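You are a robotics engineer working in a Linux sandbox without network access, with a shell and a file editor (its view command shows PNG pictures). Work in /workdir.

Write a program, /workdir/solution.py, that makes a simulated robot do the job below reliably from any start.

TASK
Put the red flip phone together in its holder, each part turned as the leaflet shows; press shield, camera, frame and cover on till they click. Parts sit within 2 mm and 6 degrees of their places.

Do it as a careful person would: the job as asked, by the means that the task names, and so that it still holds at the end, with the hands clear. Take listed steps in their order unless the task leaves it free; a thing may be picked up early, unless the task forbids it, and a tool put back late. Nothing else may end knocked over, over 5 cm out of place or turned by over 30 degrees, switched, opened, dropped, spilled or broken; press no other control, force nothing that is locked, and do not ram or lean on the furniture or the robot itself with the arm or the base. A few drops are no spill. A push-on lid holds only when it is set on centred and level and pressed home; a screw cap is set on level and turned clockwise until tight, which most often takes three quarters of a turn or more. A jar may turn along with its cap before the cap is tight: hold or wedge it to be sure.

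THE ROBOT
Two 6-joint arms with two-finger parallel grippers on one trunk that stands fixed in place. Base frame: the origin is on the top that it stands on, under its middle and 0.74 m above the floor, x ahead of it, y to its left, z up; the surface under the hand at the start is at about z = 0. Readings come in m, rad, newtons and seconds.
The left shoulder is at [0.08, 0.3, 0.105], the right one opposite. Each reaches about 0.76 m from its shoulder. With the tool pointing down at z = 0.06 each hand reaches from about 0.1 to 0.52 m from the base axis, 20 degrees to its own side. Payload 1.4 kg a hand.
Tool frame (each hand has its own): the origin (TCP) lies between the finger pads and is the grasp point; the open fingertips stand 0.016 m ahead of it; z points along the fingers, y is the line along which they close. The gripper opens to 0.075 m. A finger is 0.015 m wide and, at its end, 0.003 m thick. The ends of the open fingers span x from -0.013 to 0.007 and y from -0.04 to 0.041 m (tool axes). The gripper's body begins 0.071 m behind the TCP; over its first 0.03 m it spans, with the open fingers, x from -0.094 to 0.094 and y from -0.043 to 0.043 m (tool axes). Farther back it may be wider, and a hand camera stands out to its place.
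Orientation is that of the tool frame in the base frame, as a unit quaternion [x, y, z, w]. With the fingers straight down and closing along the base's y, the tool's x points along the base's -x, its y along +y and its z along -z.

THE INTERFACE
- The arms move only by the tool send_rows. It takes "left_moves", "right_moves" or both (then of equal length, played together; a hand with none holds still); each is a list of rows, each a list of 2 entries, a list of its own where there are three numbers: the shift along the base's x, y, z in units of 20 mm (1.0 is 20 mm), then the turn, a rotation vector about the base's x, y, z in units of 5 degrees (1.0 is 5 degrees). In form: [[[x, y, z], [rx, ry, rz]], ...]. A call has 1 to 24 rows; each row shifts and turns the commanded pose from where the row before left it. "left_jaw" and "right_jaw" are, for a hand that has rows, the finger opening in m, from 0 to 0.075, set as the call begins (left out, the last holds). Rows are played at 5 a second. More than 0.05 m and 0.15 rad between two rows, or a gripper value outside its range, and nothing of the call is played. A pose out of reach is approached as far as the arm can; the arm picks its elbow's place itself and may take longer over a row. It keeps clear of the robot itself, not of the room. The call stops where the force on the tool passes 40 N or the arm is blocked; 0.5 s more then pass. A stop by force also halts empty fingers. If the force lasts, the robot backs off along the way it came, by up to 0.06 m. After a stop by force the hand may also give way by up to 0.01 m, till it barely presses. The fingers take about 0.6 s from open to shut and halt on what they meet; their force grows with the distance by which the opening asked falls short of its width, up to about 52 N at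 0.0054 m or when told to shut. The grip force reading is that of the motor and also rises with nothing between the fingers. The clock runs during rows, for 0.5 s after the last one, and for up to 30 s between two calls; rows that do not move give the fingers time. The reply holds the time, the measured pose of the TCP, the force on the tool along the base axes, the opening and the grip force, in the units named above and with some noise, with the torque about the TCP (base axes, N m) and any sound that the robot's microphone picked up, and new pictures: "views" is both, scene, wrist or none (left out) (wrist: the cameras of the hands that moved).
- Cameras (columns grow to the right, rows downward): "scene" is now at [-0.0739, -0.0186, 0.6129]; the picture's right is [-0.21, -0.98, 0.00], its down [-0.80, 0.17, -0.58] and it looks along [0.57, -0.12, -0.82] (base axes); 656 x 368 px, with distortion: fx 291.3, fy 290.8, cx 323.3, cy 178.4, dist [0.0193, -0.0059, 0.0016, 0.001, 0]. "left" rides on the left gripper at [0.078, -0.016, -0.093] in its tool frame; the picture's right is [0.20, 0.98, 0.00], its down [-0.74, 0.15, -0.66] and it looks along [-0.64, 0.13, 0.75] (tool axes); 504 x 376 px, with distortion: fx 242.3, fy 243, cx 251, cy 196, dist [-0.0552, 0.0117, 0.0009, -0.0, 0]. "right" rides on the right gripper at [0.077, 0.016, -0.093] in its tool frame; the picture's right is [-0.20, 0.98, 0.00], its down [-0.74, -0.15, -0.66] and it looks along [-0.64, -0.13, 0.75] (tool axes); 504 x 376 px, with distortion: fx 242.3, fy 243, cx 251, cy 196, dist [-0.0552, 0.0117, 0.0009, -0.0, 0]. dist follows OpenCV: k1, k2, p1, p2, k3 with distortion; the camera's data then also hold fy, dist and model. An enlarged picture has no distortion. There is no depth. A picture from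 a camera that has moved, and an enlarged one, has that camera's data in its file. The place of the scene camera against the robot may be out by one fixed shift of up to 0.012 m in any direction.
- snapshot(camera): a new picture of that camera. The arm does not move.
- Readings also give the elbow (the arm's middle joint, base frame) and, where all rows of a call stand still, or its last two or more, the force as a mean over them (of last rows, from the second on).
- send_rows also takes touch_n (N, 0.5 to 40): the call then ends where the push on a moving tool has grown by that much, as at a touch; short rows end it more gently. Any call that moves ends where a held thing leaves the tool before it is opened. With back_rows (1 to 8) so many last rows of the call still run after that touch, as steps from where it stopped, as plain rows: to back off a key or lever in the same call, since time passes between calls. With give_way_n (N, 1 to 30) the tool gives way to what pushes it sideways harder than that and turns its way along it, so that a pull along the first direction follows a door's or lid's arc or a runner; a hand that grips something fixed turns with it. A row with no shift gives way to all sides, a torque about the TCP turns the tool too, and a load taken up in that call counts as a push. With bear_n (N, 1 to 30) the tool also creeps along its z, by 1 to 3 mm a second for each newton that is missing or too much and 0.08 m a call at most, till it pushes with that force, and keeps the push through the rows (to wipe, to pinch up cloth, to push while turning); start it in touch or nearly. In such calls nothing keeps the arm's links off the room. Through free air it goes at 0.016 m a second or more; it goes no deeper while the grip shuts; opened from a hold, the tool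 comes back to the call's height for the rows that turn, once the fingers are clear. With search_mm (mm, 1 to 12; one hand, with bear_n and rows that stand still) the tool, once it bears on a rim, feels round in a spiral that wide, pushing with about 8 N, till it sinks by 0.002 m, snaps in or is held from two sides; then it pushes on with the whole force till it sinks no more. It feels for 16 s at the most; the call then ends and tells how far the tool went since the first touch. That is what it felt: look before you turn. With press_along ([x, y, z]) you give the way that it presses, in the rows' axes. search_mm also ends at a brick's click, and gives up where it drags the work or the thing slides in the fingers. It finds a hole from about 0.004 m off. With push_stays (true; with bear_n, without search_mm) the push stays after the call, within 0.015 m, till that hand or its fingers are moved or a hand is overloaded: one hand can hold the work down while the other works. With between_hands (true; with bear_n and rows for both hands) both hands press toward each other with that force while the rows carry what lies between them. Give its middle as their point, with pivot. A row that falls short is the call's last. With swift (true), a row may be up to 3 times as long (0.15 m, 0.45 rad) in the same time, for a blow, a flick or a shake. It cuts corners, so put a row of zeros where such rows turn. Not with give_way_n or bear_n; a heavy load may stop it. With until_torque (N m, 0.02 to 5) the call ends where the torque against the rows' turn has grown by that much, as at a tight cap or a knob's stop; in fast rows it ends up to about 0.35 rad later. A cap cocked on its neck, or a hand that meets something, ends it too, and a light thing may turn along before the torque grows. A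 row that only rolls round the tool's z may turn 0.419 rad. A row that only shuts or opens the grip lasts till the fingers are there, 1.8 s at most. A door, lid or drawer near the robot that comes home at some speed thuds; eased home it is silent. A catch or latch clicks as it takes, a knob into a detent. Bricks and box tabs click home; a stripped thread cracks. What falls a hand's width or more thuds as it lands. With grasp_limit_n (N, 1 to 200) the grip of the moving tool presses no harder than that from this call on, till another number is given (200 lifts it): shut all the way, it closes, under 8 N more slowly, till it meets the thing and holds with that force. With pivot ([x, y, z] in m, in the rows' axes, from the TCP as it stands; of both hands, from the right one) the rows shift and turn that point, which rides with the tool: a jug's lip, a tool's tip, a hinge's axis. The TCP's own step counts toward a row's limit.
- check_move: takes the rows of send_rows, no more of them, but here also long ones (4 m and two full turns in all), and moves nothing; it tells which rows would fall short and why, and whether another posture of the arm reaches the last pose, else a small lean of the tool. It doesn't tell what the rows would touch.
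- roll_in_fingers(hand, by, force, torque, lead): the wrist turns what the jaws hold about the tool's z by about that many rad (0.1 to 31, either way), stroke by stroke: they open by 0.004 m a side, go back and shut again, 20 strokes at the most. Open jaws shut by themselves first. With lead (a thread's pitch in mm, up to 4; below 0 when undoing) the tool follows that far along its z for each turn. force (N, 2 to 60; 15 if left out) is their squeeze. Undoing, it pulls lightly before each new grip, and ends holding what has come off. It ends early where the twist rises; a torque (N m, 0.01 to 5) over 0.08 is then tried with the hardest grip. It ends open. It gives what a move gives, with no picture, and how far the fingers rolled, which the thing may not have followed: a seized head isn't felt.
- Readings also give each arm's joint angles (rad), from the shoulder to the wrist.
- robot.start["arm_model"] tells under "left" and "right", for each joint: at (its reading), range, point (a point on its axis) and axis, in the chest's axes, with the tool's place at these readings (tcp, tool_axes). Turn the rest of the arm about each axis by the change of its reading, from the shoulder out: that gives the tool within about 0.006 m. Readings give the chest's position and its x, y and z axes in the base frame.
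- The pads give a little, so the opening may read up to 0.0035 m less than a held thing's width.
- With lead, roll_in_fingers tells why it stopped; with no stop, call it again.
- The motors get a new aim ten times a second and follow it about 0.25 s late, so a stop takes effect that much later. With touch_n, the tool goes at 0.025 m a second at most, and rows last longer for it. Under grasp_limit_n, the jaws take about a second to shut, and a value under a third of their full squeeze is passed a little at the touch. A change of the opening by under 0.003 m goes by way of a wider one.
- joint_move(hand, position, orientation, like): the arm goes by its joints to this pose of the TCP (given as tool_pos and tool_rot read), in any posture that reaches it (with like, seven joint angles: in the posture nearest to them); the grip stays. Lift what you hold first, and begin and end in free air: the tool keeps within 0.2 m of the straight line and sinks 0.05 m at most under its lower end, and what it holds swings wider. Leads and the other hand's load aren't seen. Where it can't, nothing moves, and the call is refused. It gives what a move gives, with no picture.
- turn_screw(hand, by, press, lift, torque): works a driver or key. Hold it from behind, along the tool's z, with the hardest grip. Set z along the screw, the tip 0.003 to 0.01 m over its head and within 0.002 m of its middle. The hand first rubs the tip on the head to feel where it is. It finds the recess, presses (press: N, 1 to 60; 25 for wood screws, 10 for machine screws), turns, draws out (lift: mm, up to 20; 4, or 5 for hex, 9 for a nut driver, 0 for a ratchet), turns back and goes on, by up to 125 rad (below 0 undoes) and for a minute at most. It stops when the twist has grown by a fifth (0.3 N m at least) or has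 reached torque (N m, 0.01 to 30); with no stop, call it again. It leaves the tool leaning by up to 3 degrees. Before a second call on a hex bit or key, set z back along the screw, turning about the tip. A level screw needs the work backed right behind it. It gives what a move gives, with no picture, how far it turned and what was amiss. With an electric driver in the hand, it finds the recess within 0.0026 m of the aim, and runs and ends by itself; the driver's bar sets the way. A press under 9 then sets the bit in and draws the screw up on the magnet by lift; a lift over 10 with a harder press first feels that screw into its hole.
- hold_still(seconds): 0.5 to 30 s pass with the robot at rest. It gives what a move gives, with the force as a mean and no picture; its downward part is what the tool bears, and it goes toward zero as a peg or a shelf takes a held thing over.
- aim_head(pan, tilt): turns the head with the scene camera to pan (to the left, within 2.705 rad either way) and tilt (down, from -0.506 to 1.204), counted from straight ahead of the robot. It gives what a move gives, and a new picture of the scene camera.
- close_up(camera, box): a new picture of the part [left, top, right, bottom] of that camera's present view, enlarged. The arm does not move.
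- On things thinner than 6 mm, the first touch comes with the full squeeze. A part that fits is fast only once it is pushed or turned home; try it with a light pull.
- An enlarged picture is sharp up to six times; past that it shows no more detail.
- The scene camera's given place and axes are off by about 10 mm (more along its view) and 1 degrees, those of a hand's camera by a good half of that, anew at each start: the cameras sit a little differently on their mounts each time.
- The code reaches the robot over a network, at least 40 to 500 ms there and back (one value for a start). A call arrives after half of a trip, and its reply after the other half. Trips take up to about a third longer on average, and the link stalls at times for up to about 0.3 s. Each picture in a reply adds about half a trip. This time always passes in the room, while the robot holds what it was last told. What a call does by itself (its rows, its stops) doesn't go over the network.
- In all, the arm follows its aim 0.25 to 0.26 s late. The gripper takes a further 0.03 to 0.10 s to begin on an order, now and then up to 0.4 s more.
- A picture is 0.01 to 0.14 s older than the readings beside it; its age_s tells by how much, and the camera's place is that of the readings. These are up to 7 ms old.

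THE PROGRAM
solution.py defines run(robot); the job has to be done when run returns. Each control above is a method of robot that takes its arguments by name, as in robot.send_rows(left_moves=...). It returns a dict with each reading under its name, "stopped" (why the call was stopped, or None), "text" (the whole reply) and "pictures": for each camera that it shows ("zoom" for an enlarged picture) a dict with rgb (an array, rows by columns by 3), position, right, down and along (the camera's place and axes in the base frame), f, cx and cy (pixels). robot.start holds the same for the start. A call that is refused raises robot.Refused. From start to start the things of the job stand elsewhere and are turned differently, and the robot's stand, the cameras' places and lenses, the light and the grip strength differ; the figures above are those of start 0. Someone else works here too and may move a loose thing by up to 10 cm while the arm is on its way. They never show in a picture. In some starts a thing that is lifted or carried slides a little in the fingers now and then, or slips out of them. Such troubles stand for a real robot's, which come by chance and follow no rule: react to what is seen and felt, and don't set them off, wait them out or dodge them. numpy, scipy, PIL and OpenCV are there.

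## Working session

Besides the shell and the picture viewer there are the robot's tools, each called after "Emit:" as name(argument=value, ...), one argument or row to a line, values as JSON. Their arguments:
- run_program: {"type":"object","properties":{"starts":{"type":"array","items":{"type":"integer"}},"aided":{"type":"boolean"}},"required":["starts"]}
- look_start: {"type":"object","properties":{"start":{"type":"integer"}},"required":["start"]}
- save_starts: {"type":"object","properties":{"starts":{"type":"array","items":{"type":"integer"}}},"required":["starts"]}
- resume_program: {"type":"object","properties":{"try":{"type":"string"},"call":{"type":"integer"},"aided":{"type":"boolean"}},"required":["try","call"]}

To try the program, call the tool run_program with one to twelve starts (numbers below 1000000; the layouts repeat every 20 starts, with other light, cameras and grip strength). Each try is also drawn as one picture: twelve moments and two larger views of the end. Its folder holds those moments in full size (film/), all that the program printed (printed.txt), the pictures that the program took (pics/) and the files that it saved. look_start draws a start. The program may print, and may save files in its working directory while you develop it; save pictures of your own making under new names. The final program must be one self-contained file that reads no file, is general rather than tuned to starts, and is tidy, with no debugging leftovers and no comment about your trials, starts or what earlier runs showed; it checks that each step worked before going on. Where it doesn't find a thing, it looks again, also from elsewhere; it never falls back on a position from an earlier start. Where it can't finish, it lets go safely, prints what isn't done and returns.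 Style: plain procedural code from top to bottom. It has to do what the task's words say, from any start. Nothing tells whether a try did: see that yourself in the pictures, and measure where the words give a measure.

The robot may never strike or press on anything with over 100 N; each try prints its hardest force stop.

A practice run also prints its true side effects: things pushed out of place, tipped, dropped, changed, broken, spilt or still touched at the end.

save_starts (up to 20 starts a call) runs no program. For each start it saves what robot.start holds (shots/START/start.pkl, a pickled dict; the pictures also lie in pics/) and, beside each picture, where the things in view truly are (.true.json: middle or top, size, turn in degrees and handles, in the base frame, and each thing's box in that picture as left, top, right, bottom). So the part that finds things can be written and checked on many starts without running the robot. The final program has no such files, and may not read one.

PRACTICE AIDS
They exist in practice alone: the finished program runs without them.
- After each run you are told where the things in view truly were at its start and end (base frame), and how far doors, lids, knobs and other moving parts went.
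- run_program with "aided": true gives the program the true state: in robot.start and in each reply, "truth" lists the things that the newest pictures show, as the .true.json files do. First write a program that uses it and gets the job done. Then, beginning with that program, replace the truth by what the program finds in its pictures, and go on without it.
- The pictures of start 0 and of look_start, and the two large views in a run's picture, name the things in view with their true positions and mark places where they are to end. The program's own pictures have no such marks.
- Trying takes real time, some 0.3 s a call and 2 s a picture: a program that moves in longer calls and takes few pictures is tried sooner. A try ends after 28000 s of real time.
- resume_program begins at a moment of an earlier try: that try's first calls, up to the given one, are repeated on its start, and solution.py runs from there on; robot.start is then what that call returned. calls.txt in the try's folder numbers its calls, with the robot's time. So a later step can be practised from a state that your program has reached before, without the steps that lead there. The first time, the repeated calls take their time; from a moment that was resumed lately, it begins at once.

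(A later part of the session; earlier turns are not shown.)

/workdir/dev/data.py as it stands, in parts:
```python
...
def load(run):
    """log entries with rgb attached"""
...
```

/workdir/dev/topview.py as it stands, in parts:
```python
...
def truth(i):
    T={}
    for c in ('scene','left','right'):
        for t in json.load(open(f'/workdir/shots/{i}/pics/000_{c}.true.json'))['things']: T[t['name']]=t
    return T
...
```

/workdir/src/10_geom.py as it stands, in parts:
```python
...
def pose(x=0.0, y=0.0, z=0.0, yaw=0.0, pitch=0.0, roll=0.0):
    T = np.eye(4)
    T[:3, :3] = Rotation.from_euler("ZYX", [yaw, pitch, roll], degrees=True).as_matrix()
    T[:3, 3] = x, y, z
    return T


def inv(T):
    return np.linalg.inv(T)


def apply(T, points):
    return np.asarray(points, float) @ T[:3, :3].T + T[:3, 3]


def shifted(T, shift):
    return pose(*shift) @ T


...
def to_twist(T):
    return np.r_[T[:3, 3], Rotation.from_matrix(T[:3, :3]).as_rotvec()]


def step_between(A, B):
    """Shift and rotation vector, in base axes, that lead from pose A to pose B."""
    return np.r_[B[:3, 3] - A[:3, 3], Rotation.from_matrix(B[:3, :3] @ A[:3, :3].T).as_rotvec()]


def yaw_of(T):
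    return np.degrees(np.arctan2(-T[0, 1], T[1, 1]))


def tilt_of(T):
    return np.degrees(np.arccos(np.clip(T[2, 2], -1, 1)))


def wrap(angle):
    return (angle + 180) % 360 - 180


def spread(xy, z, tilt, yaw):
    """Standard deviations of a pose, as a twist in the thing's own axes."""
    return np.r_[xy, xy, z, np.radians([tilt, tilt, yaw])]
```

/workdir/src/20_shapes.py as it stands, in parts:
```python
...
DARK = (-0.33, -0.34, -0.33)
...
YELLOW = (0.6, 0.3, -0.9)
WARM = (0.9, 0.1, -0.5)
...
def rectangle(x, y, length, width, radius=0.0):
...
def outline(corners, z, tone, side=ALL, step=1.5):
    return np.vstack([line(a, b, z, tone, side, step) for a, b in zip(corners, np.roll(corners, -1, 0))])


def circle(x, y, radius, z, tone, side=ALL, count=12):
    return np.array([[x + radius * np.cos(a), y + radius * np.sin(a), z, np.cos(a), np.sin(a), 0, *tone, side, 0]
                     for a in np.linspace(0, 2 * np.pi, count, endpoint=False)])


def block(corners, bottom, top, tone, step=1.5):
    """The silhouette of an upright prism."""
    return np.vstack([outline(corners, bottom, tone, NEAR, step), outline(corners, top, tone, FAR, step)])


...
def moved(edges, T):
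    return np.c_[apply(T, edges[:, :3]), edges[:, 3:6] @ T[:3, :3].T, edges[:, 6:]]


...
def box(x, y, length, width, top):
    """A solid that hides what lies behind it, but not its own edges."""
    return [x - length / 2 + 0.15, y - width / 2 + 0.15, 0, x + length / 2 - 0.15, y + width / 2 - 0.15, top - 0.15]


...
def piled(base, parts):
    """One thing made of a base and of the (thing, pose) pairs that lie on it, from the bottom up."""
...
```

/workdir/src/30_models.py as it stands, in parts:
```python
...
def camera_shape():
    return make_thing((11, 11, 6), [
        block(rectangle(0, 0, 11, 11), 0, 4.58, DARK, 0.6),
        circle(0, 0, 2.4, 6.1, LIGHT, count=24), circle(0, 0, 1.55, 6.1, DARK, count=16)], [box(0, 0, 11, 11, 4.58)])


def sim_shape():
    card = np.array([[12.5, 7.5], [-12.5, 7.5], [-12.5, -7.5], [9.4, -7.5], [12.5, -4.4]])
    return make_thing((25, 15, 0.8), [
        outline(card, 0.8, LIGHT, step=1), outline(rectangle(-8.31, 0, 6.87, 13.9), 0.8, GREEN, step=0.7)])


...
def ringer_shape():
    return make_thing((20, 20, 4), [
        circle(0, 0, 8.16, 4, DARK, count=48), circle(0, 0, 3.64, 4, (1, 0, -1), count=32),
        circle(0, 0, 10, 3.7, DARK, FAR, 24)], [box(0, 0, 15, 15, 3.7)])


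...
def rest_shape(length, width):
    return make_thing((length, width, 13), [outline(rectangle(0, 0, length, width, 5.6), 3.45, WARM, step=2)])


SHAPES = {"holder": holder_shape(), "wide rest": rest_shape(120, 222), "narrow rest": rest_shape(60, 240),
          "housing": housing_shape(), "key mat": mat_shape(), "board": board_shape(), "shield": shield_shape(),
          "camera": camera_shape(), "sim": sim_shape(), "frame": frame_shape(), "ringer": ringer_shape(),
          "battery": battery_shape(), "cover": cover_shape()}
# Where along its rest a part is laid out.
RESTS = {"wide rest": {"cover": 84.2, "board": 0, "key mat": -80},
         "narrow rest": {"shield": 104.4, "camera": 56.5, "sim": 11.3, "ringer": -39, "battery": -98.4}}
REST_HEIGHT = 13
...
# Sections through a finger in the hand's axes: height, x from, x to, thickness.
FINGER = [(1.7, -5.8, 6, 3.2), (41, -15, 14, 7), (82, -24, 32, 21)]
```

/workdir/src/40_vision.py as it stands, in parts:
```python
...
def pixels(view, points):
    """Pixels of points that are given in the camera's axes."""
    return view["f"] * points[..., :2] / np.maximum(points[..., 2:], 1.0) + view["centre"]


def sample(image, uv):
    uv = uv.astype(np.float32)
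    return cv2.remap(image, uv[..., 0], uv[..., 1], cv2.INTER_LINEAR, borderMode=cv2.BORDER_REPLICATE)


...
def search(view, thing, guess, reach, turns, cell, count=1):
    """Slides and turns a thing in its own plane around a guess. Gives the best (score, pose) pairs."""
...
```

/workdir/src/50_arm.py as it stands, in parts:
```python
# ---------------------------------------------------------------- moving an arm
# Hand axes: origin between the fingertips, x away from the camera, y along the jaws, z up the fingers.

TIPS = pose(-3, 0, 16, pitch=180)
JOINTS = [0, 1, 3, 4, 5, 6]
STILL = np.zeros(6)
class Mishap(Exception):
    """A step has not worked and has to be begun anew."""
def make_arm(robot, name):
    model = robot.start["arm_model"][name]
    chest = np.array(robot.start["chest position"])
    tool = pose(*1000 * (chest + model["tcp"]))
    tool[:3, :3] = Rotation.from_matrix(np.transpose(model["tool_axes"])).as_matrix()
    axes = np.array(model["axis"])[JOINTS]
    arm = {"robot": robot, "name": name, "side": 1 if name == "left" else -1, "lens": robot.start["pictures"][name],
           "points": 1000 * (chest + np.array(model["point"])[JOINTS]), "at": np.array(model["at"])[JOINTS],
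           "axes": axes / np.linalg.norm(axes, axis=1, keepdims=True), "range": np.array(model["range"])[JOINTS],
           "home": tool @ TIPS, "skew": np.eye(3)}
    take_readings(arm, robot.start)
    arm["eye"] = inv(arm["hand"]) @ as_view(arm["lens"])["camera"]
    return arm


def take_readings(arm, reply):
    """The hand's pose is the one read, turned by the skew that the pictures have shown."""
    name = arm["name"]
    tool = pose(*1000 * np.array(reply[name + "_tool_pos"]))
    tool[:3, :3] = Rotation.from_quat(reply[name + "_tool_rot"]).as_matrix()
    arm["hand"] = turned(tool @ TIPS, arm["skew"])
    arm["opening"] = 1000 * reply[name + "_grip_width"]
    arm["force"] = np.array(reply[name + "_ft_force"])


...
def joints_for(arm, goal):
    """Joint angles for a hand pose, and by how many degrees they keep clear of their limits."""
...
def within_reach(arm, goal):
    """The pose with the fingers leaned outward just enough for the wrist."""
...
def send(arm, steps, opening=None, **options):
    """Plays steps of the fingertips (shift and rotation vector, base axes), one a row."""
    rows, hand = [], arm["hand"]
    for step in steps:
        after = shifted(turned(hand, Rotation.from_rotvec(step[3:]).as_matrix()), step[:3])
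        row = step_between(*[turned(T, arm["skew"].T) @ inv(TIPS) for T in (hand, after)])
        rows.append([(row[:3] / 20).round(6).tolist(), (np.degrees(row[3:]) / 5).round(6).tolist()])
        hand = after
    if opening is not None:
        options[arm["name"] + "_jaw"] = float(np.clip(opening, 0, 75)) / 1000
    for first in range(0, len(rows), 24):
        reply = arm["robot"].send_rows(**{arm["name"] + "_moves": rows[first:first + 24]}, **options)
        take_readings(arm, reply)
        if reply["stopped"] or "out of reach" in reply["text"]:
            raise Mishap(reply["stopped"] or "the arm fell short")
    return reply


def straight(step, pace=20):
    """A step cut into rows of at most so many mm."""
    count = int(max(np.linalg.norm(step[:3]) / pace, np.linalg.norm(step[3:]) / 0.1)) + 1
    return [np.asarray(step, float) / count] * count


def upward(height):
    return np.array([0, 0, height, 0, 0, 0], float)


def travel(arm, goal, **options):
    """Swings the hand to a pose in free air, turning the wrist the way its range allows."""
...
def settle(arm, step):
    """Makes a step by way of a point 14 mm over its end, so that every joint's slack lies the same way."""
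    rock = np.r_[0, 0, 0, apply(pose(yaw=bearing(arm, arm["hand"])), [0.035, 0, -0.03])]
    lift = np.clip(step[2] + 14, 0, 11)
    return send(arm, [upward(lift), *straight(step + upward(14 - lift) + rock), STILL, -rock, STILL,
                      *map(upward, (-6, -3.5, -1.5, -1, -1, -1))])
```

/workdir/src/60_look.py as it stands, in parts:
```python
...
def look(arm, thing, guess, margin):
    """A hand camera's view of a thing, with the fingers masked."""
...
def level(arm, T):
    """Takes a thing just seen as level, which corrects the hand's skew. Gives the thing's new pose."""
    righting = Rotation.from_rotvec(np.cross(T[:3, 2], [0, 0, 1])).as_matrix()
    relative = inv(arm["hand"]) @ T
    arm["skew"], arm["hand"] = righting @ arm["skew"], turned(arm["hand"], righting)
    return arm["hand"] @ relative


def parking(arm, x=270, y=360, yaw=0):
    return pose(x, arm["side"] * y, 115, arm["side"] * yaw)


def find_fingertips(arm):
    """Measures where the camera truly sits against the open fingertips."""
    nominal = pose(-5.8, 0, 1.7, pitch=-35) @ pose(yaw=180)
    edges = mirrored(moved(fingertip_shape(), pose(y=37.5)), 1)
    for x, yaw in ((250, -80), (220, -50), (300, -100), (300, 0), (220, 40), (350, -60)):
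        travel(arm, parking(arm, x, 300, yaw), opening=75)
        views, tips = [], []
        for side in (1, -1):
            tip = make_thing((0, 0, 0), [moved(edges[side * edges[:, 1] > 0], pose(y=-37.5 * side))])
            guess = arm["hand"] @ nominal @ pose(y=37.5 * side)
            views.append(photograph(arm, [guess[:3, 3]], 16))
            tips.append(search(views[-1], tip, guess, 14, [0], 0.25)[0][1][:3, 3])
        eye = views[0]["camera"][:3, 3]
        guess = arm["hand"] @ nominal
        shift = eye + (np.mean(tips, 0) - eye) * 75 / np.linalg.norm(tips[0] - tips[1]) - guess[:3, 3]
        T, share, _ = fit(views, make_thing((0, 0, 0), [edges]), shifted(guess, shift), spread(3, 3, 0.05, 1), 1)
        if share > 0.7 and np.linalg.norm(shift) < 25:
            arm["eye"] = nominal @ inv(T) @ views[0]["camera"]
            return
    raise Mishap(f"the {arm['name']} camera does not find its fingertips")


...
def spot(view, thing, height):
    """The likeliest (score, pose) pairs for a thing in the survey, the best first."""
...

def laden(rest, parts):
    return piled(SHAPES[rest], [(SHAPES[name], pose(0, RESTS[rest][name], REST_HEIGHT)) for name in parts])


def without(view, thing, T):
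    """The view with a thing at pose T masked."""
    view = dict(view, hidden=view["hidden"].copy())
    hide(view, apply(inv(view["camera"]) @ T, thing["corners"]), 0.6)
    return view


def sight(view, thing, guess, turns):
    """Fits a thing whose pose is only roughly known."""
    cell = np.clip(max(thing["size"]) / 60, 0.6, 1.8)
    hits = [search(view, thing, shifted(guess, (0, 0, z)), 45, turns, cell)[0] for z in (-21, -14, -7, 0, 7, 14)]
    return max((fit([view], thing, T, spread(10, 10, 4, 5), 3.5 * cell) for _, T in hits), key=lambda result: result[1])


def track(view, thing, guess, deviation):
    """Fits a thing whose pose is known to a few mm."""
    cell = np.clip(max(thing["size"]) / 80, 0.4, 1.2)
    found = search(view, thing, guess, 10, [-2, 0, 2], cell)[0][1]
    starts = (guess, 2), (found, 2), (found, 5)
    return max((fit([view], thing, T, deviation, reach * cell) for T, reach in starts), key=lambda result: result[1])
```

```bash
cd /workdir && python3 -c "
import cv2,glob,json
for f in sorted(glob.glob('runs/015_start13/pics/*zoom.png'))[20:140:20]:
    j=json.load(open(f[:-3]+'json')); print(cv2.imread(f).shape, j['f'])
"; grep -n "wall\|result\|press\|heard\|==\|MISHAP" runs/015_start13/printed.txt | cut -c1-170 | head -50; head -5 runs/015_start13/calls.txt | cut -c1-200; cat dev/e10.py | head -30; cat build.sh
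```

```text
(376, 504, 3) 421.7
(376, 504, 3) 575.1
(376, 504, 3) 398.6
(376, 504, 3) 402.3
(376, 504, 3) 1338.0
(376, 504, 3) 1357.5
1:== housing
27:66 result 0.85 [-0.06 0.04 -0.13 | -0.17 0.02 -0.42] Fz1 0.88 
28:  wall 157 sim 110.2
29:== key mat
55:118 result 1.00 [-0.08 0.11 0.11 | -0.03 -0.48 -0.23] Fz-2 1.00 
56:  wall 251 sim 186.5
57:== board
70:MISHAP stopped in row 5 (left hand): the held thing left the tool; the commanded pose is now the measured one
71:  wall 283 sim 219.4
100:206 result 0.82 [2.07 -0.20 1.69 | 0.59 0.06 -0.27] Fz0 0.84 
101:  wall 391 sim 309.9
102:== shield
115:MISHAP the fingers have not shut on the shield
116:  wall 421 sim 346.1
141:287 result 0.82 [0.38 -0.25 0.23 | -0.07 0.01 -0.52] Fz-2 0.72 0.82 
142:293 press 0.00 [0.17 -1.38 4.37 | 2.47 -3.54 -0.42] Fz1 0.70 0.75 
143:   ! 294 send_rows ['heard: snap']
144:294 press 1.00 [0.26 -1.88 1.87 | 2.47 -3.54 -0.42] Fz9 0.70 0.75 
145:295 press 2.00 [-0.51 -1.67 0.71 | 2.81 -4.00 -0.30] Fz15 0.70 0.75 
146:296 press 3.00 [-0.58 -1.78 -0.30 | 3.16 -3.78 -0.43] Fz20 0.70 0.75 
147:297 press 4.00 [-1.22 -2.41 -1.90 | 3.39 -3.67 -0.55] Fz23 0.70 0.75 
148:301 result 0.97 [0.23 -0.01 -0.15 | 0.16 2.52 -0.78] Fz-2 0.72 0.97 
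149:  wall 564 sim 443.2
150:== camera
167:MISHAP the camera is not in the hand
168:  wall 593 sim 468.6
173:MISHAP the camera is no longer where it was
174:  wall 611 sim 485.9
210:MISHAP the fingers have not shut on the camera
211:  wall 653 sim 521.0
1 1.1 s aim_head
2 1.2 s close_up
3 1.3 s close_up
4 1.4 s close_up
5 1.5 s close_up


def creep(arm,shift,**k):
    count=max(int(np.ceil(np.abs(shift).max()/0.1)),1)
    path=np.round(np.linspace(0,1,count+1)[:,None]*shift,1)
    return send(arm,np.c_[np.diff(path,axis=0),np.zeros((count,3))],**k)
def run(robot):
    robot=Rec(robot); arm=make_arm(robot,'right')
    f=lambda a,n=1:' '.join('%.*f'%(n,x) for x in a)
    travel(arm,pose(380,-50,60,0,-8))
    out=open('out.txt','w')
    def series(name,calls):
        TAG[0]=name; P=[]; p0=np.array(robot.last['right_tool_pos'])*1000; t=time.time()
        for s,k in calls:
            creep(arm,np.array(s,float),**k); p0=p0+s; P.append(np.r_[np.array(robot.last['right_tool_pos'])*1000-p0,arm['force'][0]])
        for a in range(4): print(name,'xyzF'[a],f(np.array(P)[:,a]),file=out)
        print('wall',time.time()-t,file=out)
    def pre(): send(arm,[np.r_[4,-4,14,0,0,0],STILL,np.r_[-2,2,-7,0,0,0],np.r_[-2,2,-7,0,0,0]])
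    pre(); series('z',[([0,0,-0.5],{})]*14); send(arm,[upward(7)])
    pre(); series('xyz',[([-.5,.5,-0.5],{})]*14); send(arm,[upward(7)])
    pre(); series('cone',[([.2,.2,-1],{})]*7); send(arm,[upward(7)])
    pre(); series('cone-',[([-.2,-.1,-1],{})]*7); send(arm,[upward(7)])
    Z=[0,0,0]
    for i in range(3):
        pre(); series('jaw',[(Z,{}),(Z,dict(opening=50)),(Z,dict(opening=60)),(Z,dict(opening=0,grasp_limit_n=10)),(Z,{}),(Z,dict(opening=60)),(Z,{})])
    out.close(); save()
#!/bin/sh
# ./build.sh [dev files...]  -> solution.py
cd /workdir; cat src/*.py "$@" > solution.py; python3 -m py_compile solution.py
```

```bash
cd /workdir && cp -r src tmp/src_ctx3 && python3 - <<'E'
import re
def sub(f,a,b,n=1):
    s=open(f).read(); assert s.count(a)>=1,(f,a); open(f,'w').write(s.replace(a,b))
m='src/30_models.py'
sub(m,'block(rectangle(0, 0, 11, 11), 0, 4.58, DARK, 0.6)','block(rectangle(0, 0, 10.87, 10.87), 0, 4.55, DARK, 0.6)')
sub(m,'[box(0, 0, 11, 11, 4.58)]','[box(0, 0, 10.87, 10.87, 4.55)]')
sub(m,'card = np.array([[12.5, 7.5], [-12.5, 7.5], [-12.5, -7.5], [9.4, -7.5], [12.5, -4.4]])','card = np.array([[12.6, 7.6], [-12.6, 7.6], [-12.6, -7.6], [9.5, -7.6], [12.6, -4.45]])')
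sub(m,'rectangle(-8.31, 0, 6.87, 13.9)','rectangle(-8.39, 0, 6.94, 14.04)')
sub(m,'circle(0, 0, 8.16, 4, DARK, count=48), circle(0, 0, 3.64,','circle(0, 0, 8.23, 4, DARK, count=48), circle(0, 0, 3.67,')
sub(m,'circle(0, 0, 10, 3.7, DARK','circle(0, 0, 10.08, 3.7, DARK')
sub(m,'[outline(rectangle(0, 0, length, width, 5.6), 3.45, WARM, step=2)]','[block(rectangle(0, 0, length, width, 5.6), 2.57, 3.64, WARM, 2)]')
sub(m,'rest_shape(120, 222)','rest_shape(120.2, 222.4)')
sub(m,'{"cover": 84.2, "board": 0, "key mat": -80}','{"key mat": -80.2, "board": 0, "cover": 84.3}')
sub(m,'{"shield": 104.4, "camera": 56.5, "sim": 11.3, "ringer": -39, "battery": -98.4}','{"shield": 103.9, "camera": 55.5, "sim": 10.3, "ringer": -39.9, "battery": -99.2}')
sub(m,'FINGER = [(1.7, -5.8, 6, 3.2), (41, -15, 14, 7), (82, -24, 32, 21)]','FINGER = [(1.7, -0.8, 11, 3.2), (41, -10, 19, 7), (82, -19, 37, 21)]')
a='src/50_arm.py'
sub(a,'TIPS = pose(-3, 0, 16, pitch=180)','TIPS = pose(2, 0, 16, pitch=180)')
sub(a,'# Hand axes: origin between the fingertips, x away from the camera, y along the jaws, z up the fingers.',"# Hand axes: origin between the fingertips' corners on the camera's side, x away from the camera,\n# y along the jaws, z up the fingers.")
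sub(a,'"home": tool @ TIPS, "skew": np.eye(3)}','"home": tool @ TIPS, "skew": np.eye(3), "clicked": False}')
sub(a,'''        take_readings(arm, reply)
        if reply["stopped"]''','''        take_readings(arm, reply)
        arm["clicked"] |= "snap" in reply["text"] or "click" in reply["text"]
        if reply["stopped"]''')
sub(a,'''            raise Mishap(reply["stopped"] or "the arm fell short")
    return reply
''','''            raise Mishap(reply["stopped"] or "the arm fell short")
''')
sub(a,'''    return send(arm, [upward(lift), *straight(step + upward(14 - lift) + rock), STILL, -rock, STILL,
                      *map(upward, (-6, -3.5, -1.5, -1, -1, -1))])
''','''    send(arm, [upward(lift), *straight(step + upward(14 - lift) + rock), STILL, -rock, STILL,
               *map(upward, (-6, -3.5, -1.5, -1, -1, -1))])


def correct(arm, error):
    """Makes good an error; a small one only in part, as some of it is chance."""
    size = np.abs(np.r_[error[:3], np.degrees(error[3:])])
    settle(arm, error * np.clip(0.4 + size / 3, 0.5, 1))


def work_jaws(arm, opening, rows, **options):
    """Opens or shuts the jaws after a descent. The small rise keeps the soft joints from slipping on down."""
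    send(arm, [upward(1.2)] + [STILL] * rows, opening, **options)


def rise(arm, height):
    """Lifts the fingertips to a height, gently at first."""
    way = height - arm["hand"][2, 3]
    if way > 3:
        send(arm, straight(upward(min(way, 10)), 4) + straight(upward(max(way - 7, 0)), 12) + [STILL])


def bear_down(arm, force, depth):
    """Goes down, by so many mm at most, till the hand pushes with this force or something clicks."""
    free, clicked = min(arm["force"][2], 3), arm["clicked"]
    while depth > 0 and arm["force"][2] - free < force and arm["clicked"] == clicked:
        way = np.clip((force + free - arm["force"][2]) / 4, 1.2, 4)
        send(arm, straight(upward(-way), 1.5))
        depth -= way
''')
l='src/60_look.py'
sub(l,'nominal = pose(-5.8, 0, 1.7, pitch=-35)','nominal = pose(-0.8, 0, 1.7, pitch=-35)')
sub(l,'''def laden(rest, parts):
    return piled(SHAPES[rest], [(SHAPES[name], pose(0, RESTS[rest][name], REST_HEIGHT)) for name in parts])
''','''def laid_out(rest, name):
    return pose(0, RESTS[rest][name], REST_HEIGHT)


def laden(rest, parts, origin=np.eye(4)):
    """A rest and the parts on it as one thing, with its axes at a pose on the rest."""
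    thing = piled(SHAPES[rest], [(SHAPES[name], laid_out(rest, name)) for name in parts])
    edges = moved(thing["edges"], inv(origin)) * (np.arange(11) < 10)
    return dict(thing, edges=edges, boxes=thing["boxes"] - np.tile(origin[:3, 3], 2), layers=0)
''')
sub(l,'''def track(view, thing, guess, deviation):
    """Fits a thing whose pose is known to a few mm."""
    cell = np.clip(max(thing["size"]) / 80, 0.4, 1.2)
    found = search(view, thing, guess, 10, [-2, 0, 2], cell)[0][1]
    starts = (guess, 2), (found, 2), (found, 5)
    return max((fit([view], thing, T, deviation, reach * cell) for T, reach in starts), key=lambda result: result[1])
''','''def track(views, thing, guess, deviation, turns=(-2, 0, 2)):
    """Fits a thing whose pose is known to a few mm."""
    cell = np.clip(max(thing["size"]) / 80, 0.4, 1.2)
    found = search(views[-1], thing, guess, 10, turns, cell)[0][1]
    results = [fit(views, thing, T, deviation, reach * cell) for T, reach in ((guess, 2), (found, 2), (found, 5))]
    return results[np.argmax([result[1] for result in results] + np.array([0.04, 0, 0]))]
''')
E
cat > src/70_work.py <<'E'
# ---------------------------------------------------------------- the parts, in the leaflet's order
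# base, seat: what a part sits on, and where. grip: x and z of the fingertips on it. squeeze: in N.
# Heights over the seat: rim, where the fingertips have to stop; lip, where the part lands if it is off.
# press: x of the place where it is pressed, for a part that clicks.

PARTS = {
    "housing": dict(base="holder", seat=pose(0, 0, 10), grip=(-3, 3.5), squeeze=25, rim=0, lip=2),
    "key mat": dict(base="housing", seat=pose(-14, 0, 7.5), grip=(-4, 0.8), squeeze=10, rim=8.2, lip=4),
    "board": dict(base="housing", seat=pose(0, 0, 11.5), grip=(-4, -1.3), squeeze=10, rim=1.5, lip=1.5),
    "shield": dict(base="board", seat=pose(22, 6, 1), grip=(-4.5, 0.4), squeeze=12, rim=0, lip=1.4, press=-1),
    "camera": dict(base="board", seat=pose(40, -13, 1), grip=(-3.5, 1.5), squeeze=12, rim=2, lip=2, press=-1),
    "sim": dict(base="board", seat=pose(-31, 0, 1), grip=(-4, -1.3), squeeze=6, rim=2.1, lip=2.1),
    "frame": dict(base="housing", seat=pose(0, 0, 11.5), grip=(2, 2), squeeze=25, rim=0, lip=1.5, press=8),
    "ringer": dict(base="frame", seat=pose(35.1, 9.6, 4.9), grip=(-2.5, 0.8), squeeze=12, rim=4.1, lip=4.1),
    "battery": dict(base="frame", seat=pose(-20.6, 0, 3), grip=(-4, 2.2), squeeze=15, rim=6, lip=6),
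    "cover": dict(base="frame", seat=pose(0, 0, 6.7), grip=(-4, 0.8), squeeze=15, rim=0, lip=2.3, press=0),
}
CARRY = 56  # height of the fingertips between places
STANCES = (270, 360), (200, 250), (120, 520)  # where the hands wait while the scene camera looks


def seat_of(job, name):
    """A part's place in the holder's axes."""
    return job["seated"][PARTS[name]["base"]] @ PARTS[name]["seat"]


def at_height(T, height):
    return shifted(T, (0, 0, height - T[2, 3]))


def flat(T):
    return pose(*T[:3, 3], yaw_of(T))


def is_large(thing):
    """Whether a picture of the thing tells how it is tilted."""
    return max(thing["size"]) > 60


def gap(name, off):
    """By how much the worst corner of a part is off to a side, with the part's pose in the axes of its seat."""
    corners = SHAPES[name]["corners"][::2] * (name != "ringer")
    return np.abs(apply(off, corners) - corners)[:, :2].max()


# ---------------------------------------------------------------- choosing an arm


def grasp_of(name, lean, turn):
    """The hand's pose in a part's axes."""
    x, z = PARTS[name]["grip"]
    return pose(yaw=turn) @ pose(x, 0, z, 0, -lean)


def reaches(arm, hand):
    return arm["side"] * hand[1, 3] > -170 and all(joints_for(arm, at_height(hand, z))[1] > 9 for z in (5, 45))


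def choose_grasp(arms, name, places, turn=0):
    """The arm that holds a part most easily at all these poses, and its grasp; or None."""
    choices = []
    for arm in arms:
        for lean in range(4, 33, 2):
            grasp = grasp_of(name, lean, turn)
            if all(reaches(arm, flat(T) @ grasp) for T in places):
                choices.append((lean - arm["side"] * places[0][1, 3] / 15, arm, grasp))
                break
    return min(choices, key=lambda choice: choice[0])[1:] if choices else None


def plan_grasp(job, arms, name, T):
    """An arm and a grasp that take a part to its seat, else such as can at least move it; or None."""
    return (choose_grasp(arms, name, [T, job["holder"] @ seat_of(job, name)])
            or choose_grasp(arms, name, [T], 180) or choose_grasp(arms, name, [T]))


def park(arm, stance=STANCES[0]):
    if np.linalg.norm(step_between(arm["hand"], parking(arm, *stance))[:3]) > 20:
        rise(arm, CARRY)
        travel(arm, parking(arm, *stance))


def call_arm(job, arm):
    job["arm"] = arm
    for other in job["arms"]:
        if other is not arm:
            park(other)
    rise(arm, CARRY)


# ---------------------------------------------------------------- fetching a part


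def waiting(job, rest):
    return [name for name in RESTS[rest] if name not in job["seated"]]


def look_around(job, stance):
    """Surveys the work place, and notes where the rests hold their parts."""
    for arm in job["arms"]:
        park(arm, stance)
    job["survey"] = survey(job["robot"])
    for rest in RESTS:
        if waiting(job, rest):
            score, T = spot(job["survey"], laden(rest, waiting(job, rest)), 0)[0]
            note("rest", score, T)
            if score > 0.5:
                job["places"].update({name: T @ laid_out(rest, name) for name in waiting(job, rest)})


def find_holder(job):
    thing = SHAPES["holder"]
    yellow_block = dict(thing, edges=thing["edges"][thing["edges"][:, 6] == YELLOW[0]])
    for stance in STANCES:
        look_around(job, stance)
        score, T = spot(job["survey"], thing, 0)[0]
        note("holder", score, T)
        if score > 0.5:
            job["holder"] = search(job["survey"], yellow_block, T, 3, [0, 180], 0.8)[0][1]
            return
    raise Mishap("the holder is nowhere to be seen")


def leads(job, name):
    """Poses at which a part may lie: where it was last known to be, then where new surveys show its like."""
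    last = job["places"].get(name)
    if last is not None:
        yield last
    for stance in STANCES:
        look_around(job, stance)
        hits = spot(job["survey"], SHAPES[name], 6)
        for score, T in hits[:2]:
            note("lead", score, T)
            if score > max(0.5, hits[0][0] - 0.1):
                yield T if last is None else same_way(name, T, last)


def same_way(name, T, before):
    """Of the poses in which a symmetric part looks alike, the one that is turned least from before."""
    period = {"shield": 180, "camera": 90, "ringer": 1}.get(name, 360)
    return T @ pose(yaw=period * round(wrap(yaw_of(before) - yaw_of(T)) / period))


def recognise(job, arm, name, guess):
    """Looks for a part under the hand. Gives its pose and the thing to steer by, or None."""
    thing = SHAPES[name]
    view = look(arm, thing, guess, 45)
    for rest in RESTS:
        if name in RESTS[rest]:
            ground = laden(rest, waiting(job, rest), laid_out(rest, name))
            T, share, _ = sight(view, ground, guess, range(-6, 7, 2))
            own = fit([view], thing, T, spread(0.3, 0.1, 0.1, 1), 0.7)[1]
            note("on rest", share, T, own)
            if share > 0.55 and own > 0.55:
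                return level(arm, T), ground
    T, share, _ = sight(view, thing, guess, [0] if name == "ringer" else range(-15, 16, 3))
    note("alone", share, T)
    if share < 0.55:
        return None
    return level(arm, T) if is_large(thing) else flat(T), thing


def fetch(job, name):
    """Finds a part and picks it up."""
    for guess in leads(job, name):
        plan = plan_grasp(job, job["arms"], name, guess)
        if plan:
            arm, grasp = plan
            call_arm(job, arm)
            travel(arm, at_height(flat(guess) @ grasp, CARRY), opening=SHAPES[name]["size"][1] + 18)
            seen = recognise(job, arm, name, guess)
            if seen:
                job["places"][name] = seen[0]
                grasp = (plan_grasp(job, [arm], name, seen[0]) or plan)[1]
                note("grasp " + arm["name"], 0, grasp)
                pick_up(job, arm, name, *seen, grasp if abs(wrap(yaw_of(grasp) - yaw_of(plan[1]))) < 90 else plan[1])
                return
    raise Mishap(f"the {name} is not to be found within reach")


def pick_up(job, arm, name, T, ground, grasp):
    """Steers the open fingers down round a part, shuts them and lifts it."""
    thing = SHAPES[name]
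    for height, tolerance in ((thing["size"][2] + 7, [3, 3, 4, 2, 2, 3]), (0, [1.6, 1.2, 0.6, 0.7, 1, 1.5])):
        for tries in range(10):
            error = step_between(arm["hand"], T @ pose(z=height) @ grasp)
            note("pick", height, error, arm=arm)
            own = np.r_[error[:3] @ T[:3, :3], np.degrees(error[3:]) @ T[:3, :3]]
            if (np.abs(own) < np.multiply(tolerance, 1 + tries / 12)).all():
                break
            correct(arm, error)
            T, share, _ = track([look(arm, thing, T, 9 if is_large(thing) else 30)], ground, T,
                                spread(5, 5, 1 if is_large(ground) else 0.05, 2))
            if share < 0.45:
                raise Mishap(f"the {name} is no longer where it was")
            job["places"][name] = T = level(arm, T) if is_large(ground) else T
        else:
            raise Mishap(f"the fingers do not get round the {name}")
    held = inv(arm["hand"]) @ T
    work_jaws(arm, 0, 5, grasp_limit_n=PARTS[name]["squeeze"])
    note("shut", arm["opening"], held, arm=arm)
    if not holds(arm, name):
        raise Mishap(f"the fingers have not shut on the {name}")
    job["held"], arm["clicked"] = shifted(held, (0, -held[1, 3], 0)), False
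    rise(arm, CARRY)
    see_held(job, arm, name)


def holds(arm, name):
    return -3.5 < arm["opening"] - SHAPES[name]["size"][1] < 1.5


def see_held(job, arm, name):
    """Measures how the part sits in the hand."""
    thing, guess = SHAPES[name], arm["hand"] @ job["held"]
    T, share, _ = track([look(arm, thing, guess, 7)], thing, guess, spread(0.4, 0.6, 2 if is_large(thing) else 0.3, 2))
    note("held", share, inv(inv(arm["hand"]) @ T), arm["opening"])
    if share < 0.4 or not holds(arm, name):
        raise Mishap(f"the {name} is not in the hand as it was")
    job["held"] = inv(arm["hand"]) @ T


def free_places(job, name):
    """Places on the bare mat for a part, the best first: roomy, and near to where it came from."""
    view, origin = job["survey"], job["places"][name]
    grid = np.stack(np.broadcast_arrays(np.arange(60, 520, 4)[:, None], np.arange(-480, 480, 4), 0), -1)
    top = sample(cv2.GaussianBlur(view["image"], (0, 0), 2), pixels(view, apply(inv(view["camera"]), grid)))
    hue = top / top.sum(2, keepdims=True).clip(1)
    bare = np.linalg.norm(hue - np.median(hue, (0, 1)), axis=2) < 0.06
    shown = search(view, SHAPES[name], at_height(origin, 0), 30, [-4, 0, 4], 1.5)[0][1]
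    bare |= (np.abs(apply(inv(shown), grid)[..., :2]) < np.array(SHAPES[name]["size"][:2]) / 2 + 14).all(2)
    room = 4 * cv2.distanceTransform(cv2.medianBlur(np.pad(bare, 3).astype(np.uint8), 5), cv2.DIST_L2, 5)[3:-3, 3:-3]
    merit = (np.minimum(room, 85) - 0.05 * np.linalg.norm(grid - shown[:3, 3], axis=2))[::4, ::4]
    return grid[::4, ::4].reshape(-1, 3)[np.argsort(-merit.ravel())[:150]] + origin[:3, 3] - shown[:3, 3]


def put_down(job, arm, name):
    """Lays the held part on the mat, turned so that it can be taken from there to its seat."""
    for place in free_places(job, name):
        for yaw in sorted(range(-150, 151, 15), key=abs):
            T = pose(*place, yaw)
            if reaches(arm, T @ inv(job["held"])) and all(
                    choose_grasp(job["arms"], name, [T @ pose(yaw=play)]) for play in (-12, 12)):
                note("put down", 0, T)
                travel(arm, at_height(T @ inv(job["held"]), CARRY))
                settle(arm, step_between(arm["hand"], at_height(T, 10) @ inv(job["held"])))
                bear_down(arm, 6, 28)
                let_go(job, arm, name)
                return
    raise Mishap(f"there is no room to put the {name} down")


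def let_go(job, arm, name):
    job["places"][name], job["held"] = flat(arm["hand"] @ job["held"]), None
    work_jaws(arm, SHAPES[name]["size"][1] + 6, 3)
    rise(arm, CARRY)


# ---------------------------------------------------------------- fitting a part


def assembly(job):
    """The holder with the parts that are seated so far."""
    return piled(SHAPES["holder"], [(SHAPES[name], T) for name, T in job["seated"].items() if name != "holder"])


def see_phone(job, arm, name, lies):
    """Measures the holder against the hand and the seated parts against the holder, past a part at a pose.

    Gives the pose of that part's seat.
    """
    view = without(look(arm, SHAPES["holder"], arm["holder"], 8), SHAPES[name], lies)
    T, share, slides = track([view], assembly(job), arm["holder"], spread(5, 5, 1, 2))
    if share < 0.55:
        view = without(look(arm, SHAPES["holder"], arm["holder"], 30), SHAPES[name], lies)
        T, share, slides = max((T, share, slides), sight(view, assembly(job), arm["holder"], range(-8, 9, 2)),
                               key=lambda result: result[1])
    if share < 0.4:
        raise Mishap("the holder is not in sight")
    arm["holder"] = level(arm, T)
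    for other, (x, y, turn) in zip(list(job["seated"])[1:], slides):
        job["seated"][other] = pose(x, y, 0, np.degrees(turn)) @ job["seated"][other]
    return arm["holder"] @ seat_of(job, name)


def set_in(job, arm, name):
    """Carries the held part over its seat, lowers it till it has landed true, and lets go."""
    part = PARTS[name]
    travel(arm, at_height(arm["holder"] @ seat_of(job, name) @ inv(job["held"]), CARRY))
    landings = 0
    for tries in range(20):
        see_held(job, arm, name)
        seat = see_phone(job, arm, name, arm["hand"] @ job["held"])
        off = inv(seat) @ arm["hand"] @ job["held"]
        tips = apply(inv(job["held"]), [[x, y * arm["opening"] / 2, 0] for x in (0, 14) for y in (-1, 1)])
        lowest = max(part["rim"] - tips[:, 2].min(), 0)
        touch, height = max(lowest, part["lip"]), off[2, 3]
        note("set", touch, off, gap(name, off), arm=arm)
        sunk = height < part["lip"] - 0.8
        if height < touch + 0.8 and gap(name, off) < (1.0 if sunk else 0.3) + 0.05 * landings:
            if height > lowest - 2.3:
                break
        near = tries > 0 and gap(name, off) < 2.5 and tilt_of(off) < 1.5 + 0.2 * tries and height < 18
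        error = step_between(arm["hand"], seat @ pose(z=touch - 1.2 if near else 13) @ inv(job["held"]))
        if near and touch - 2 < height < touch + 0.5:
            error[2] = 0
        landings += near
        correct(arm, error)
    else:
        raise Mishap(f"the {name} does not come to its seat")
    if lowest < part["lip"] - 0.5 and height > lowest + 0.3:
        send(arm, straight(upward(lowest - height), 1))
    let_go(job, arm, name)


def inspect(job, arm, name):
    """Looks at a part in the phone from two sides. Gives its pose in the axes of its seat, or None."""
    thing, views = SHAPES[name], []
    for yaw in (-60, 0):
        travel(arm, at_height(arm["holder"] @ seat_of(job, name) @ pose(yaw=arm["side"] * yaw), CARRY), opening=75)
        seat = see_phone(job, arm, name, arm["holder"] @ seat_of(job, name))
        view = look(arm, thing, seat, 12)
        holder = fit([without(view, thing, seat)], assembly(job), arm["holder"], spread(0.2, 0.2, 0.05, 0.05), 1)[0]
        views.append(dict(view, camera=inv(holder @ seat_of(job, name)) @ view["camera"]))
    turns = [0] if name == "ringer" else range(-12, 13, 3)
    off, share, _ = track(views, thing, np.eye(4), spread(5, 5, 8, 0.1 if name == "ringer" else 8), turns)
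    note("result", share, off, gap(name, off))
    return off if share > 0.45 else None


def touch_down(job, arm, name, off, x):
    """Brings the shut fingertips to just over a part in the phone, at this x on it."""
    point = apply(off, [x, 0, SHAPES[name]["size"][2]])
    seat = arm["holder"] @ seat_of(job, name)
    send(arm, [STILL] * 2, opening=1)
    for tries in range(6):
        goal = shifted(within_reach(arm, seat @ pose(*point + [0, 0, 25], 0, -15)), (0, 0, -23.5 if tries else -18))
        error = step_between(arm["hand"], goal)
        note("touch", tries, error, arm=arm)
        if tries and np.abs(error[:3]).max() < (2.5 if is_large(SHAPES[name]) else 1.2):
            return
        correct(arm, error)
        seat = see_phone(job, arm, name, seat @ off)
    raise Mishap(f"the fingertips do not get onto the {name}")


def nudge(job, arm, name, off):
    """Slides a part that has caught on a rim toward its seat, with a light touch on its worse end."""
    ends = np.array([[-0.2, 0, 0], [0.2, 0, 0]]) * SHAPES[name]["size"][0] * is_large(SHAPES[name])
    ways = ends - apply(off, ends)
    worse = np.argmax(np.abs(ways[:, 1]))
    touch_down(job, arm, name, off, ends[worse, 0])
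    bear_down(arm, 3, 7)
    way = ways[worse, :2] + np.clip(12 * ways[worse, :2], -6, 6)
    note("nudge", 0, np.r_[way, 0, 0, 0, 0], arm=arm)
    before = arm["hand"]
    send(arm, straight(np.r_[arm["holder"][:3, :2] @ way, 0, 0, 0], 1.2))
    note("slid", 0, step_between(before, arm["hand"]), arm=arm)
    rise(arm, CARRY)


def press(job, arm, name, off):
    touch_down(job, arm, name, off, PARTS[name]["press"])
    bear_down(arm, 30, 28)
    note("press", arm["clicked"], inv(arm["holder"] @ seat_of(job, name)) @ arm["hand"], arm=arm)
    rise(arm, CARRY + 10)


def bed_in(job, arm, name):
    """Gets a part that lies in the phone fully into its seat. Tells whether that could be done."""
    for _ in range(7):
        off = inspect(job, arm, name)
        if off is None:
            break
        job["places"][name] = arm["holder"] @ seat_of(job, name) @ off
        highest = apply(off, SHAPES[name]["corners"][::2])[:, 2].max()
        if gap(name, off) > 7:
            break
        if gap(name, off) > 1.3 or highest > 0.9:
            nudge(job, arm, name, off)
        elif "press" in PARTS[name] and not arm["clicked"]:
            press(job, arm, name, off)
        else:
            job["seated"][name] = seat_of(job, name) @ at_height(flat(off), 0)
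            return True
    return False


# ---------------------------------------------------------------- the job


def advance(job, name):
    """Takes the next step with a part, going by where it is now."""
    arm, held = job["arm"], job["held"]
    seat = job["holder"] @ seat_of(job, name)
    if held is None:
        at_seat = name in job["places"] and np.linalg.norm((job["places"][name] - seat)[:2, 3]) < 45
        if not (at_seat and bed_in(job, arm, name)):
            fetch(job, name)
    elif abs(yaw_of(held)) < 90:
        set_in(job, arm, name)
    else:
        put_down(job, arm, name)


def recover(job, name):
    """After a mishap: notes whether the part is still held, and gets the hand clear."""
    arm = job["arm"]
    if job["held"] is not None and not holds(arm, name):
        job["places"][name], job["held"] = at_height(flat(arm["hand"] @ job["held"]), 10), None
    if job["held"] is None and arm["opening"] > 3:
        work_jaws(arm, arm["opening"] + 6, 2)
    rise(arm, CARRY + 10)


def fit_part(job, name):
    for _ in range(16):
        try:
            advance(job, name)
        except (Mishap, job["robot"].Refused) as trouble:
            print(f"{name}: {trouble}")
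            recover(job, name)
        if name in job["seated"]:
            return
    raise Mishap(f"the {name} could not be fitted")


def prepare(robot):
    arms = [make_arm(robot, name) for name in ("left", "right")]
    job = {"robot": robot, "arms": arms, "arm": arms[0], "held": None, "places": {}, "seated": {"holder": np.eye(4)}}
    for arm in arms:
        find_fingertips(arm)
    find_holder(job)
    for arm in arms:
        arm["holder"] = job["holder"]
    return job


E
cat > dev/rec.py <<'E'
# ======== development only
import pickle, time, traceback, builtins
np.set_printoptions(precision=2,suppress=True,linewidth=200)
LOG=[]; TAG=['']; FITS=[]; NZ=[0]; OUT=open('out.txt','w',buffering=1); BASE=[0]
def print(*a):
    builtins.print(BASE[0]+len(LOG),'PRINT',*a,file=OUT); builtins.print(' '.join(map(str,a))[:90])
class Rec:
    def __init__(s,r): s.r=r; s.start=r.start; s.Refused=r.Refused; s.last=r.start; s.truth={t['name']:t for t in r.start.get('truth',[])}
    def __getattr__(s,name):
        def f(**k):
            r=getattr(s.r,name)(**k)
            if 'left_tool_pos' in r: s.last=r
            for t in r.get('truth',[]): s.truth[t['name']]=t
            d={a:b for a,b in r.items() if a!='pictures'}
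            if 'zoom' in r.get('pictures',{}): r['pictures']['zoom']['n']=NZ[0]; NZ[0]+=1
            d['pictures']={c:{a:b for a,b in p.items() if a!='rgb'} for c,p in r.get('pictures',{}).items()}
            d['call']=name; d['args']=k; d['tag']=TAG[0]; LOG.append(d)
            ex=[l for l in r['text'].split('\n') if not l.startswith(('left_','right_','chest','head','clock','pictures')) and 'joints allow' not in l and 'of its own' not in l]
            if ex and name!='check_move': builtins.print(BASE[0]+len(LOG),'   !',name,ex,file=OUT)
            return r
        return f
_as_view=as_view
def as_view(p): return dict(_as_view(p),n=p.get('n',-1))
_fit=fit; THINGS={}
def fit(views,thing,guess,deviation,reach=2.0):
    r=_fit(views,thing,guess,deviation,reach)
    key=(len(LOG),thing['size'])
    f=dict(call=BASE[0]+len(LOG),key=key,tag=TAG[0],views=[dict(n=v['n'],camera=v['camera'],hidden=cv2.imencode('.png',v['hidden'])[1]) for v in views],thing=dict(thing,edges=thing['edges'].astype(np.float32)),guess=guess,dev=deviation,reach=reach,T=r[0],share=r[1],info=r[2])
    if FITS and FITS[-1]['key']==key:
        if r[1]>FITS[-1]['share']: FITS[-1]=f
    else: FITS.append(f)
    return r
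_survey=survey; NS=[0]
def survey(robot):
    v=_survey(robot); cv2.imwrite('survey%d.jpg'%NS[0],v['image'][:,:,::-1],[1,96]); pickle.dump({k:x for k,x in v.items() if k not in('image','hidden')},open('survey%d.pkl'%NS[0],'wb')); NS[0]+=1; return v
def six(T):
    t=to_twist(T) if np.ndim(T)==2 else T
    return '[%.2f %.2f %.2f | %.2f %.2f %.2f]'%(*t[:3],*np.degrees(t[3:]))
def save(): pickle.dump(LOG,open('log.pkl','wb')); pickle.dump(FITS,open('fits.pkl','wb'))
def note(what,v,e,extra=None,arm=None):
    builtins.print(BASE[0]+len(LOG),what,'%.2f'%v,six(e),*(['%.2f'%extra] if extra is not None else []),*(['Fz%.0f s%.2f'%(arm['force'][2],FITS[-1]['share'] if FITS else 0)] if arm else []),file=OUT)
LONG={'housing':'flip phone housing','key mat':'key mat','board':'circuit board','sim':'sim card','ringer':'ringer','battery':'flat battery','shield':'shield can','camera':'camera module','frame':'middle frame','cover':'battery cover'}
def tr(robot,name):
    t=robot.truth.get(LONG[name]); builtins.print(BASE[0]+len(LOG),'== done',name,'wall %d'%(time.time()-T0),'cpu %d'%time.process_time(),'sim',robot.last.get('clock'),*([t['centre'],t['yaw'],t['tilt'],t['foot_top_z']] if t else []),file=OUT)
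T0=time.time()
def dump(job,name):
    j=dict(job,robot=None,arms=[dict(a,robot=None) for a in job['arms']],arm=job['arm']['name']); 
    j['survey']=dict(j['survey'],image=cv2.imencode('.jpg',j['survey']['image'].astype(np.uint8))[1],hidden=None)
    for a in j['arms']: a['lens']=dict(a['lens'],rgb=a['lens']['rgb'].shape)
    pickle.dump((j,name,BASE[0]+len(LOG)),open('state_%d.pkl'%(BASE[0]+len(LOG)),'wb'))
def undump(robot,blob):
    j,name,BASE[0]=pickle.loads(blob); j['robot']=robot
    im=cv2.imdecode(j['survey']['image'],1); j['survey'].update(image=im.astype(np.float32),hidden=np.zeros(im.shape[:2],np.uint8))
    for a in j['arms']:
        a['robot']=robot; a['lens']['rgb']=np.zeros(a['lens']['rgb'],np.uint8)
    j['arm']=j['arms'][j['arm']=='right']
    return j
_advance=advance
def advance(job,name):
    dump(job,name); _advance(job,name)
STATE=None; LAST=None
E
cat > dev/e9.py <<'E'
def run(robot):
    robot=Rec(robot)
    try:
        job=prepare(robot) if STATE is None else undump(robot,STATE)
        for name in PARTS:
            if name in job['seated']: continue
            TAG[0]=name; fit_part(job,name); tr(robot,name); save()
            if name==LAST: break
        for arm in job['arms']: park(arm)
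        print('all done')
    except Exception: print('FAILED',TAG[0]); traceback.print_exc(file=OUT)
    save()
E
./build.sh dev/rec.py dev/e9.py; ls runs/010_start12 runs/015_start13 | head -30; cat dev/data.py | head -20
```

```text
runs/010_start12:
calls.txt
film
film.png
log.pkl
pics
printed.txt
solution.py

runs/015_start13:
calls.txt
film
film.png
fits.pkl
log.pkl
pics
printed.txt
solution.py
import numpy as np, cv2, pickle, json, glob, os
def load(run):
    """log entries with rgb attached"""
    run=glob.glob('/workdir/runs/%03d_*'%run)[0] if isinstance(run,int) else run
    L=pickle.load(open(run+'/log.pkl','rb'))
    fs={}
    for f in sorted(glob.glob(run+'/pics/*.png'),key=lambda f:int(os.path.basename(f).split('_')[0])):
        n,c=os.path.basename(f)[:-4].split('_')
        if int(n)>0: fs.setdefault(c,[]).append(f)
    for d in L:
        for c,p in d['pictures'].items():
            p['file']=fs[c].pop(0); p['rgb']=cv2.imread(p['file'])[:,:,::-1].copy()
    return L
def views(L):
    V={}
    for d in L:
        for c,p in d['pictures'].items():
            V.setdefault(d['tag'],[]).append(p)
    return V
def mosaic(ps,f=None):
```

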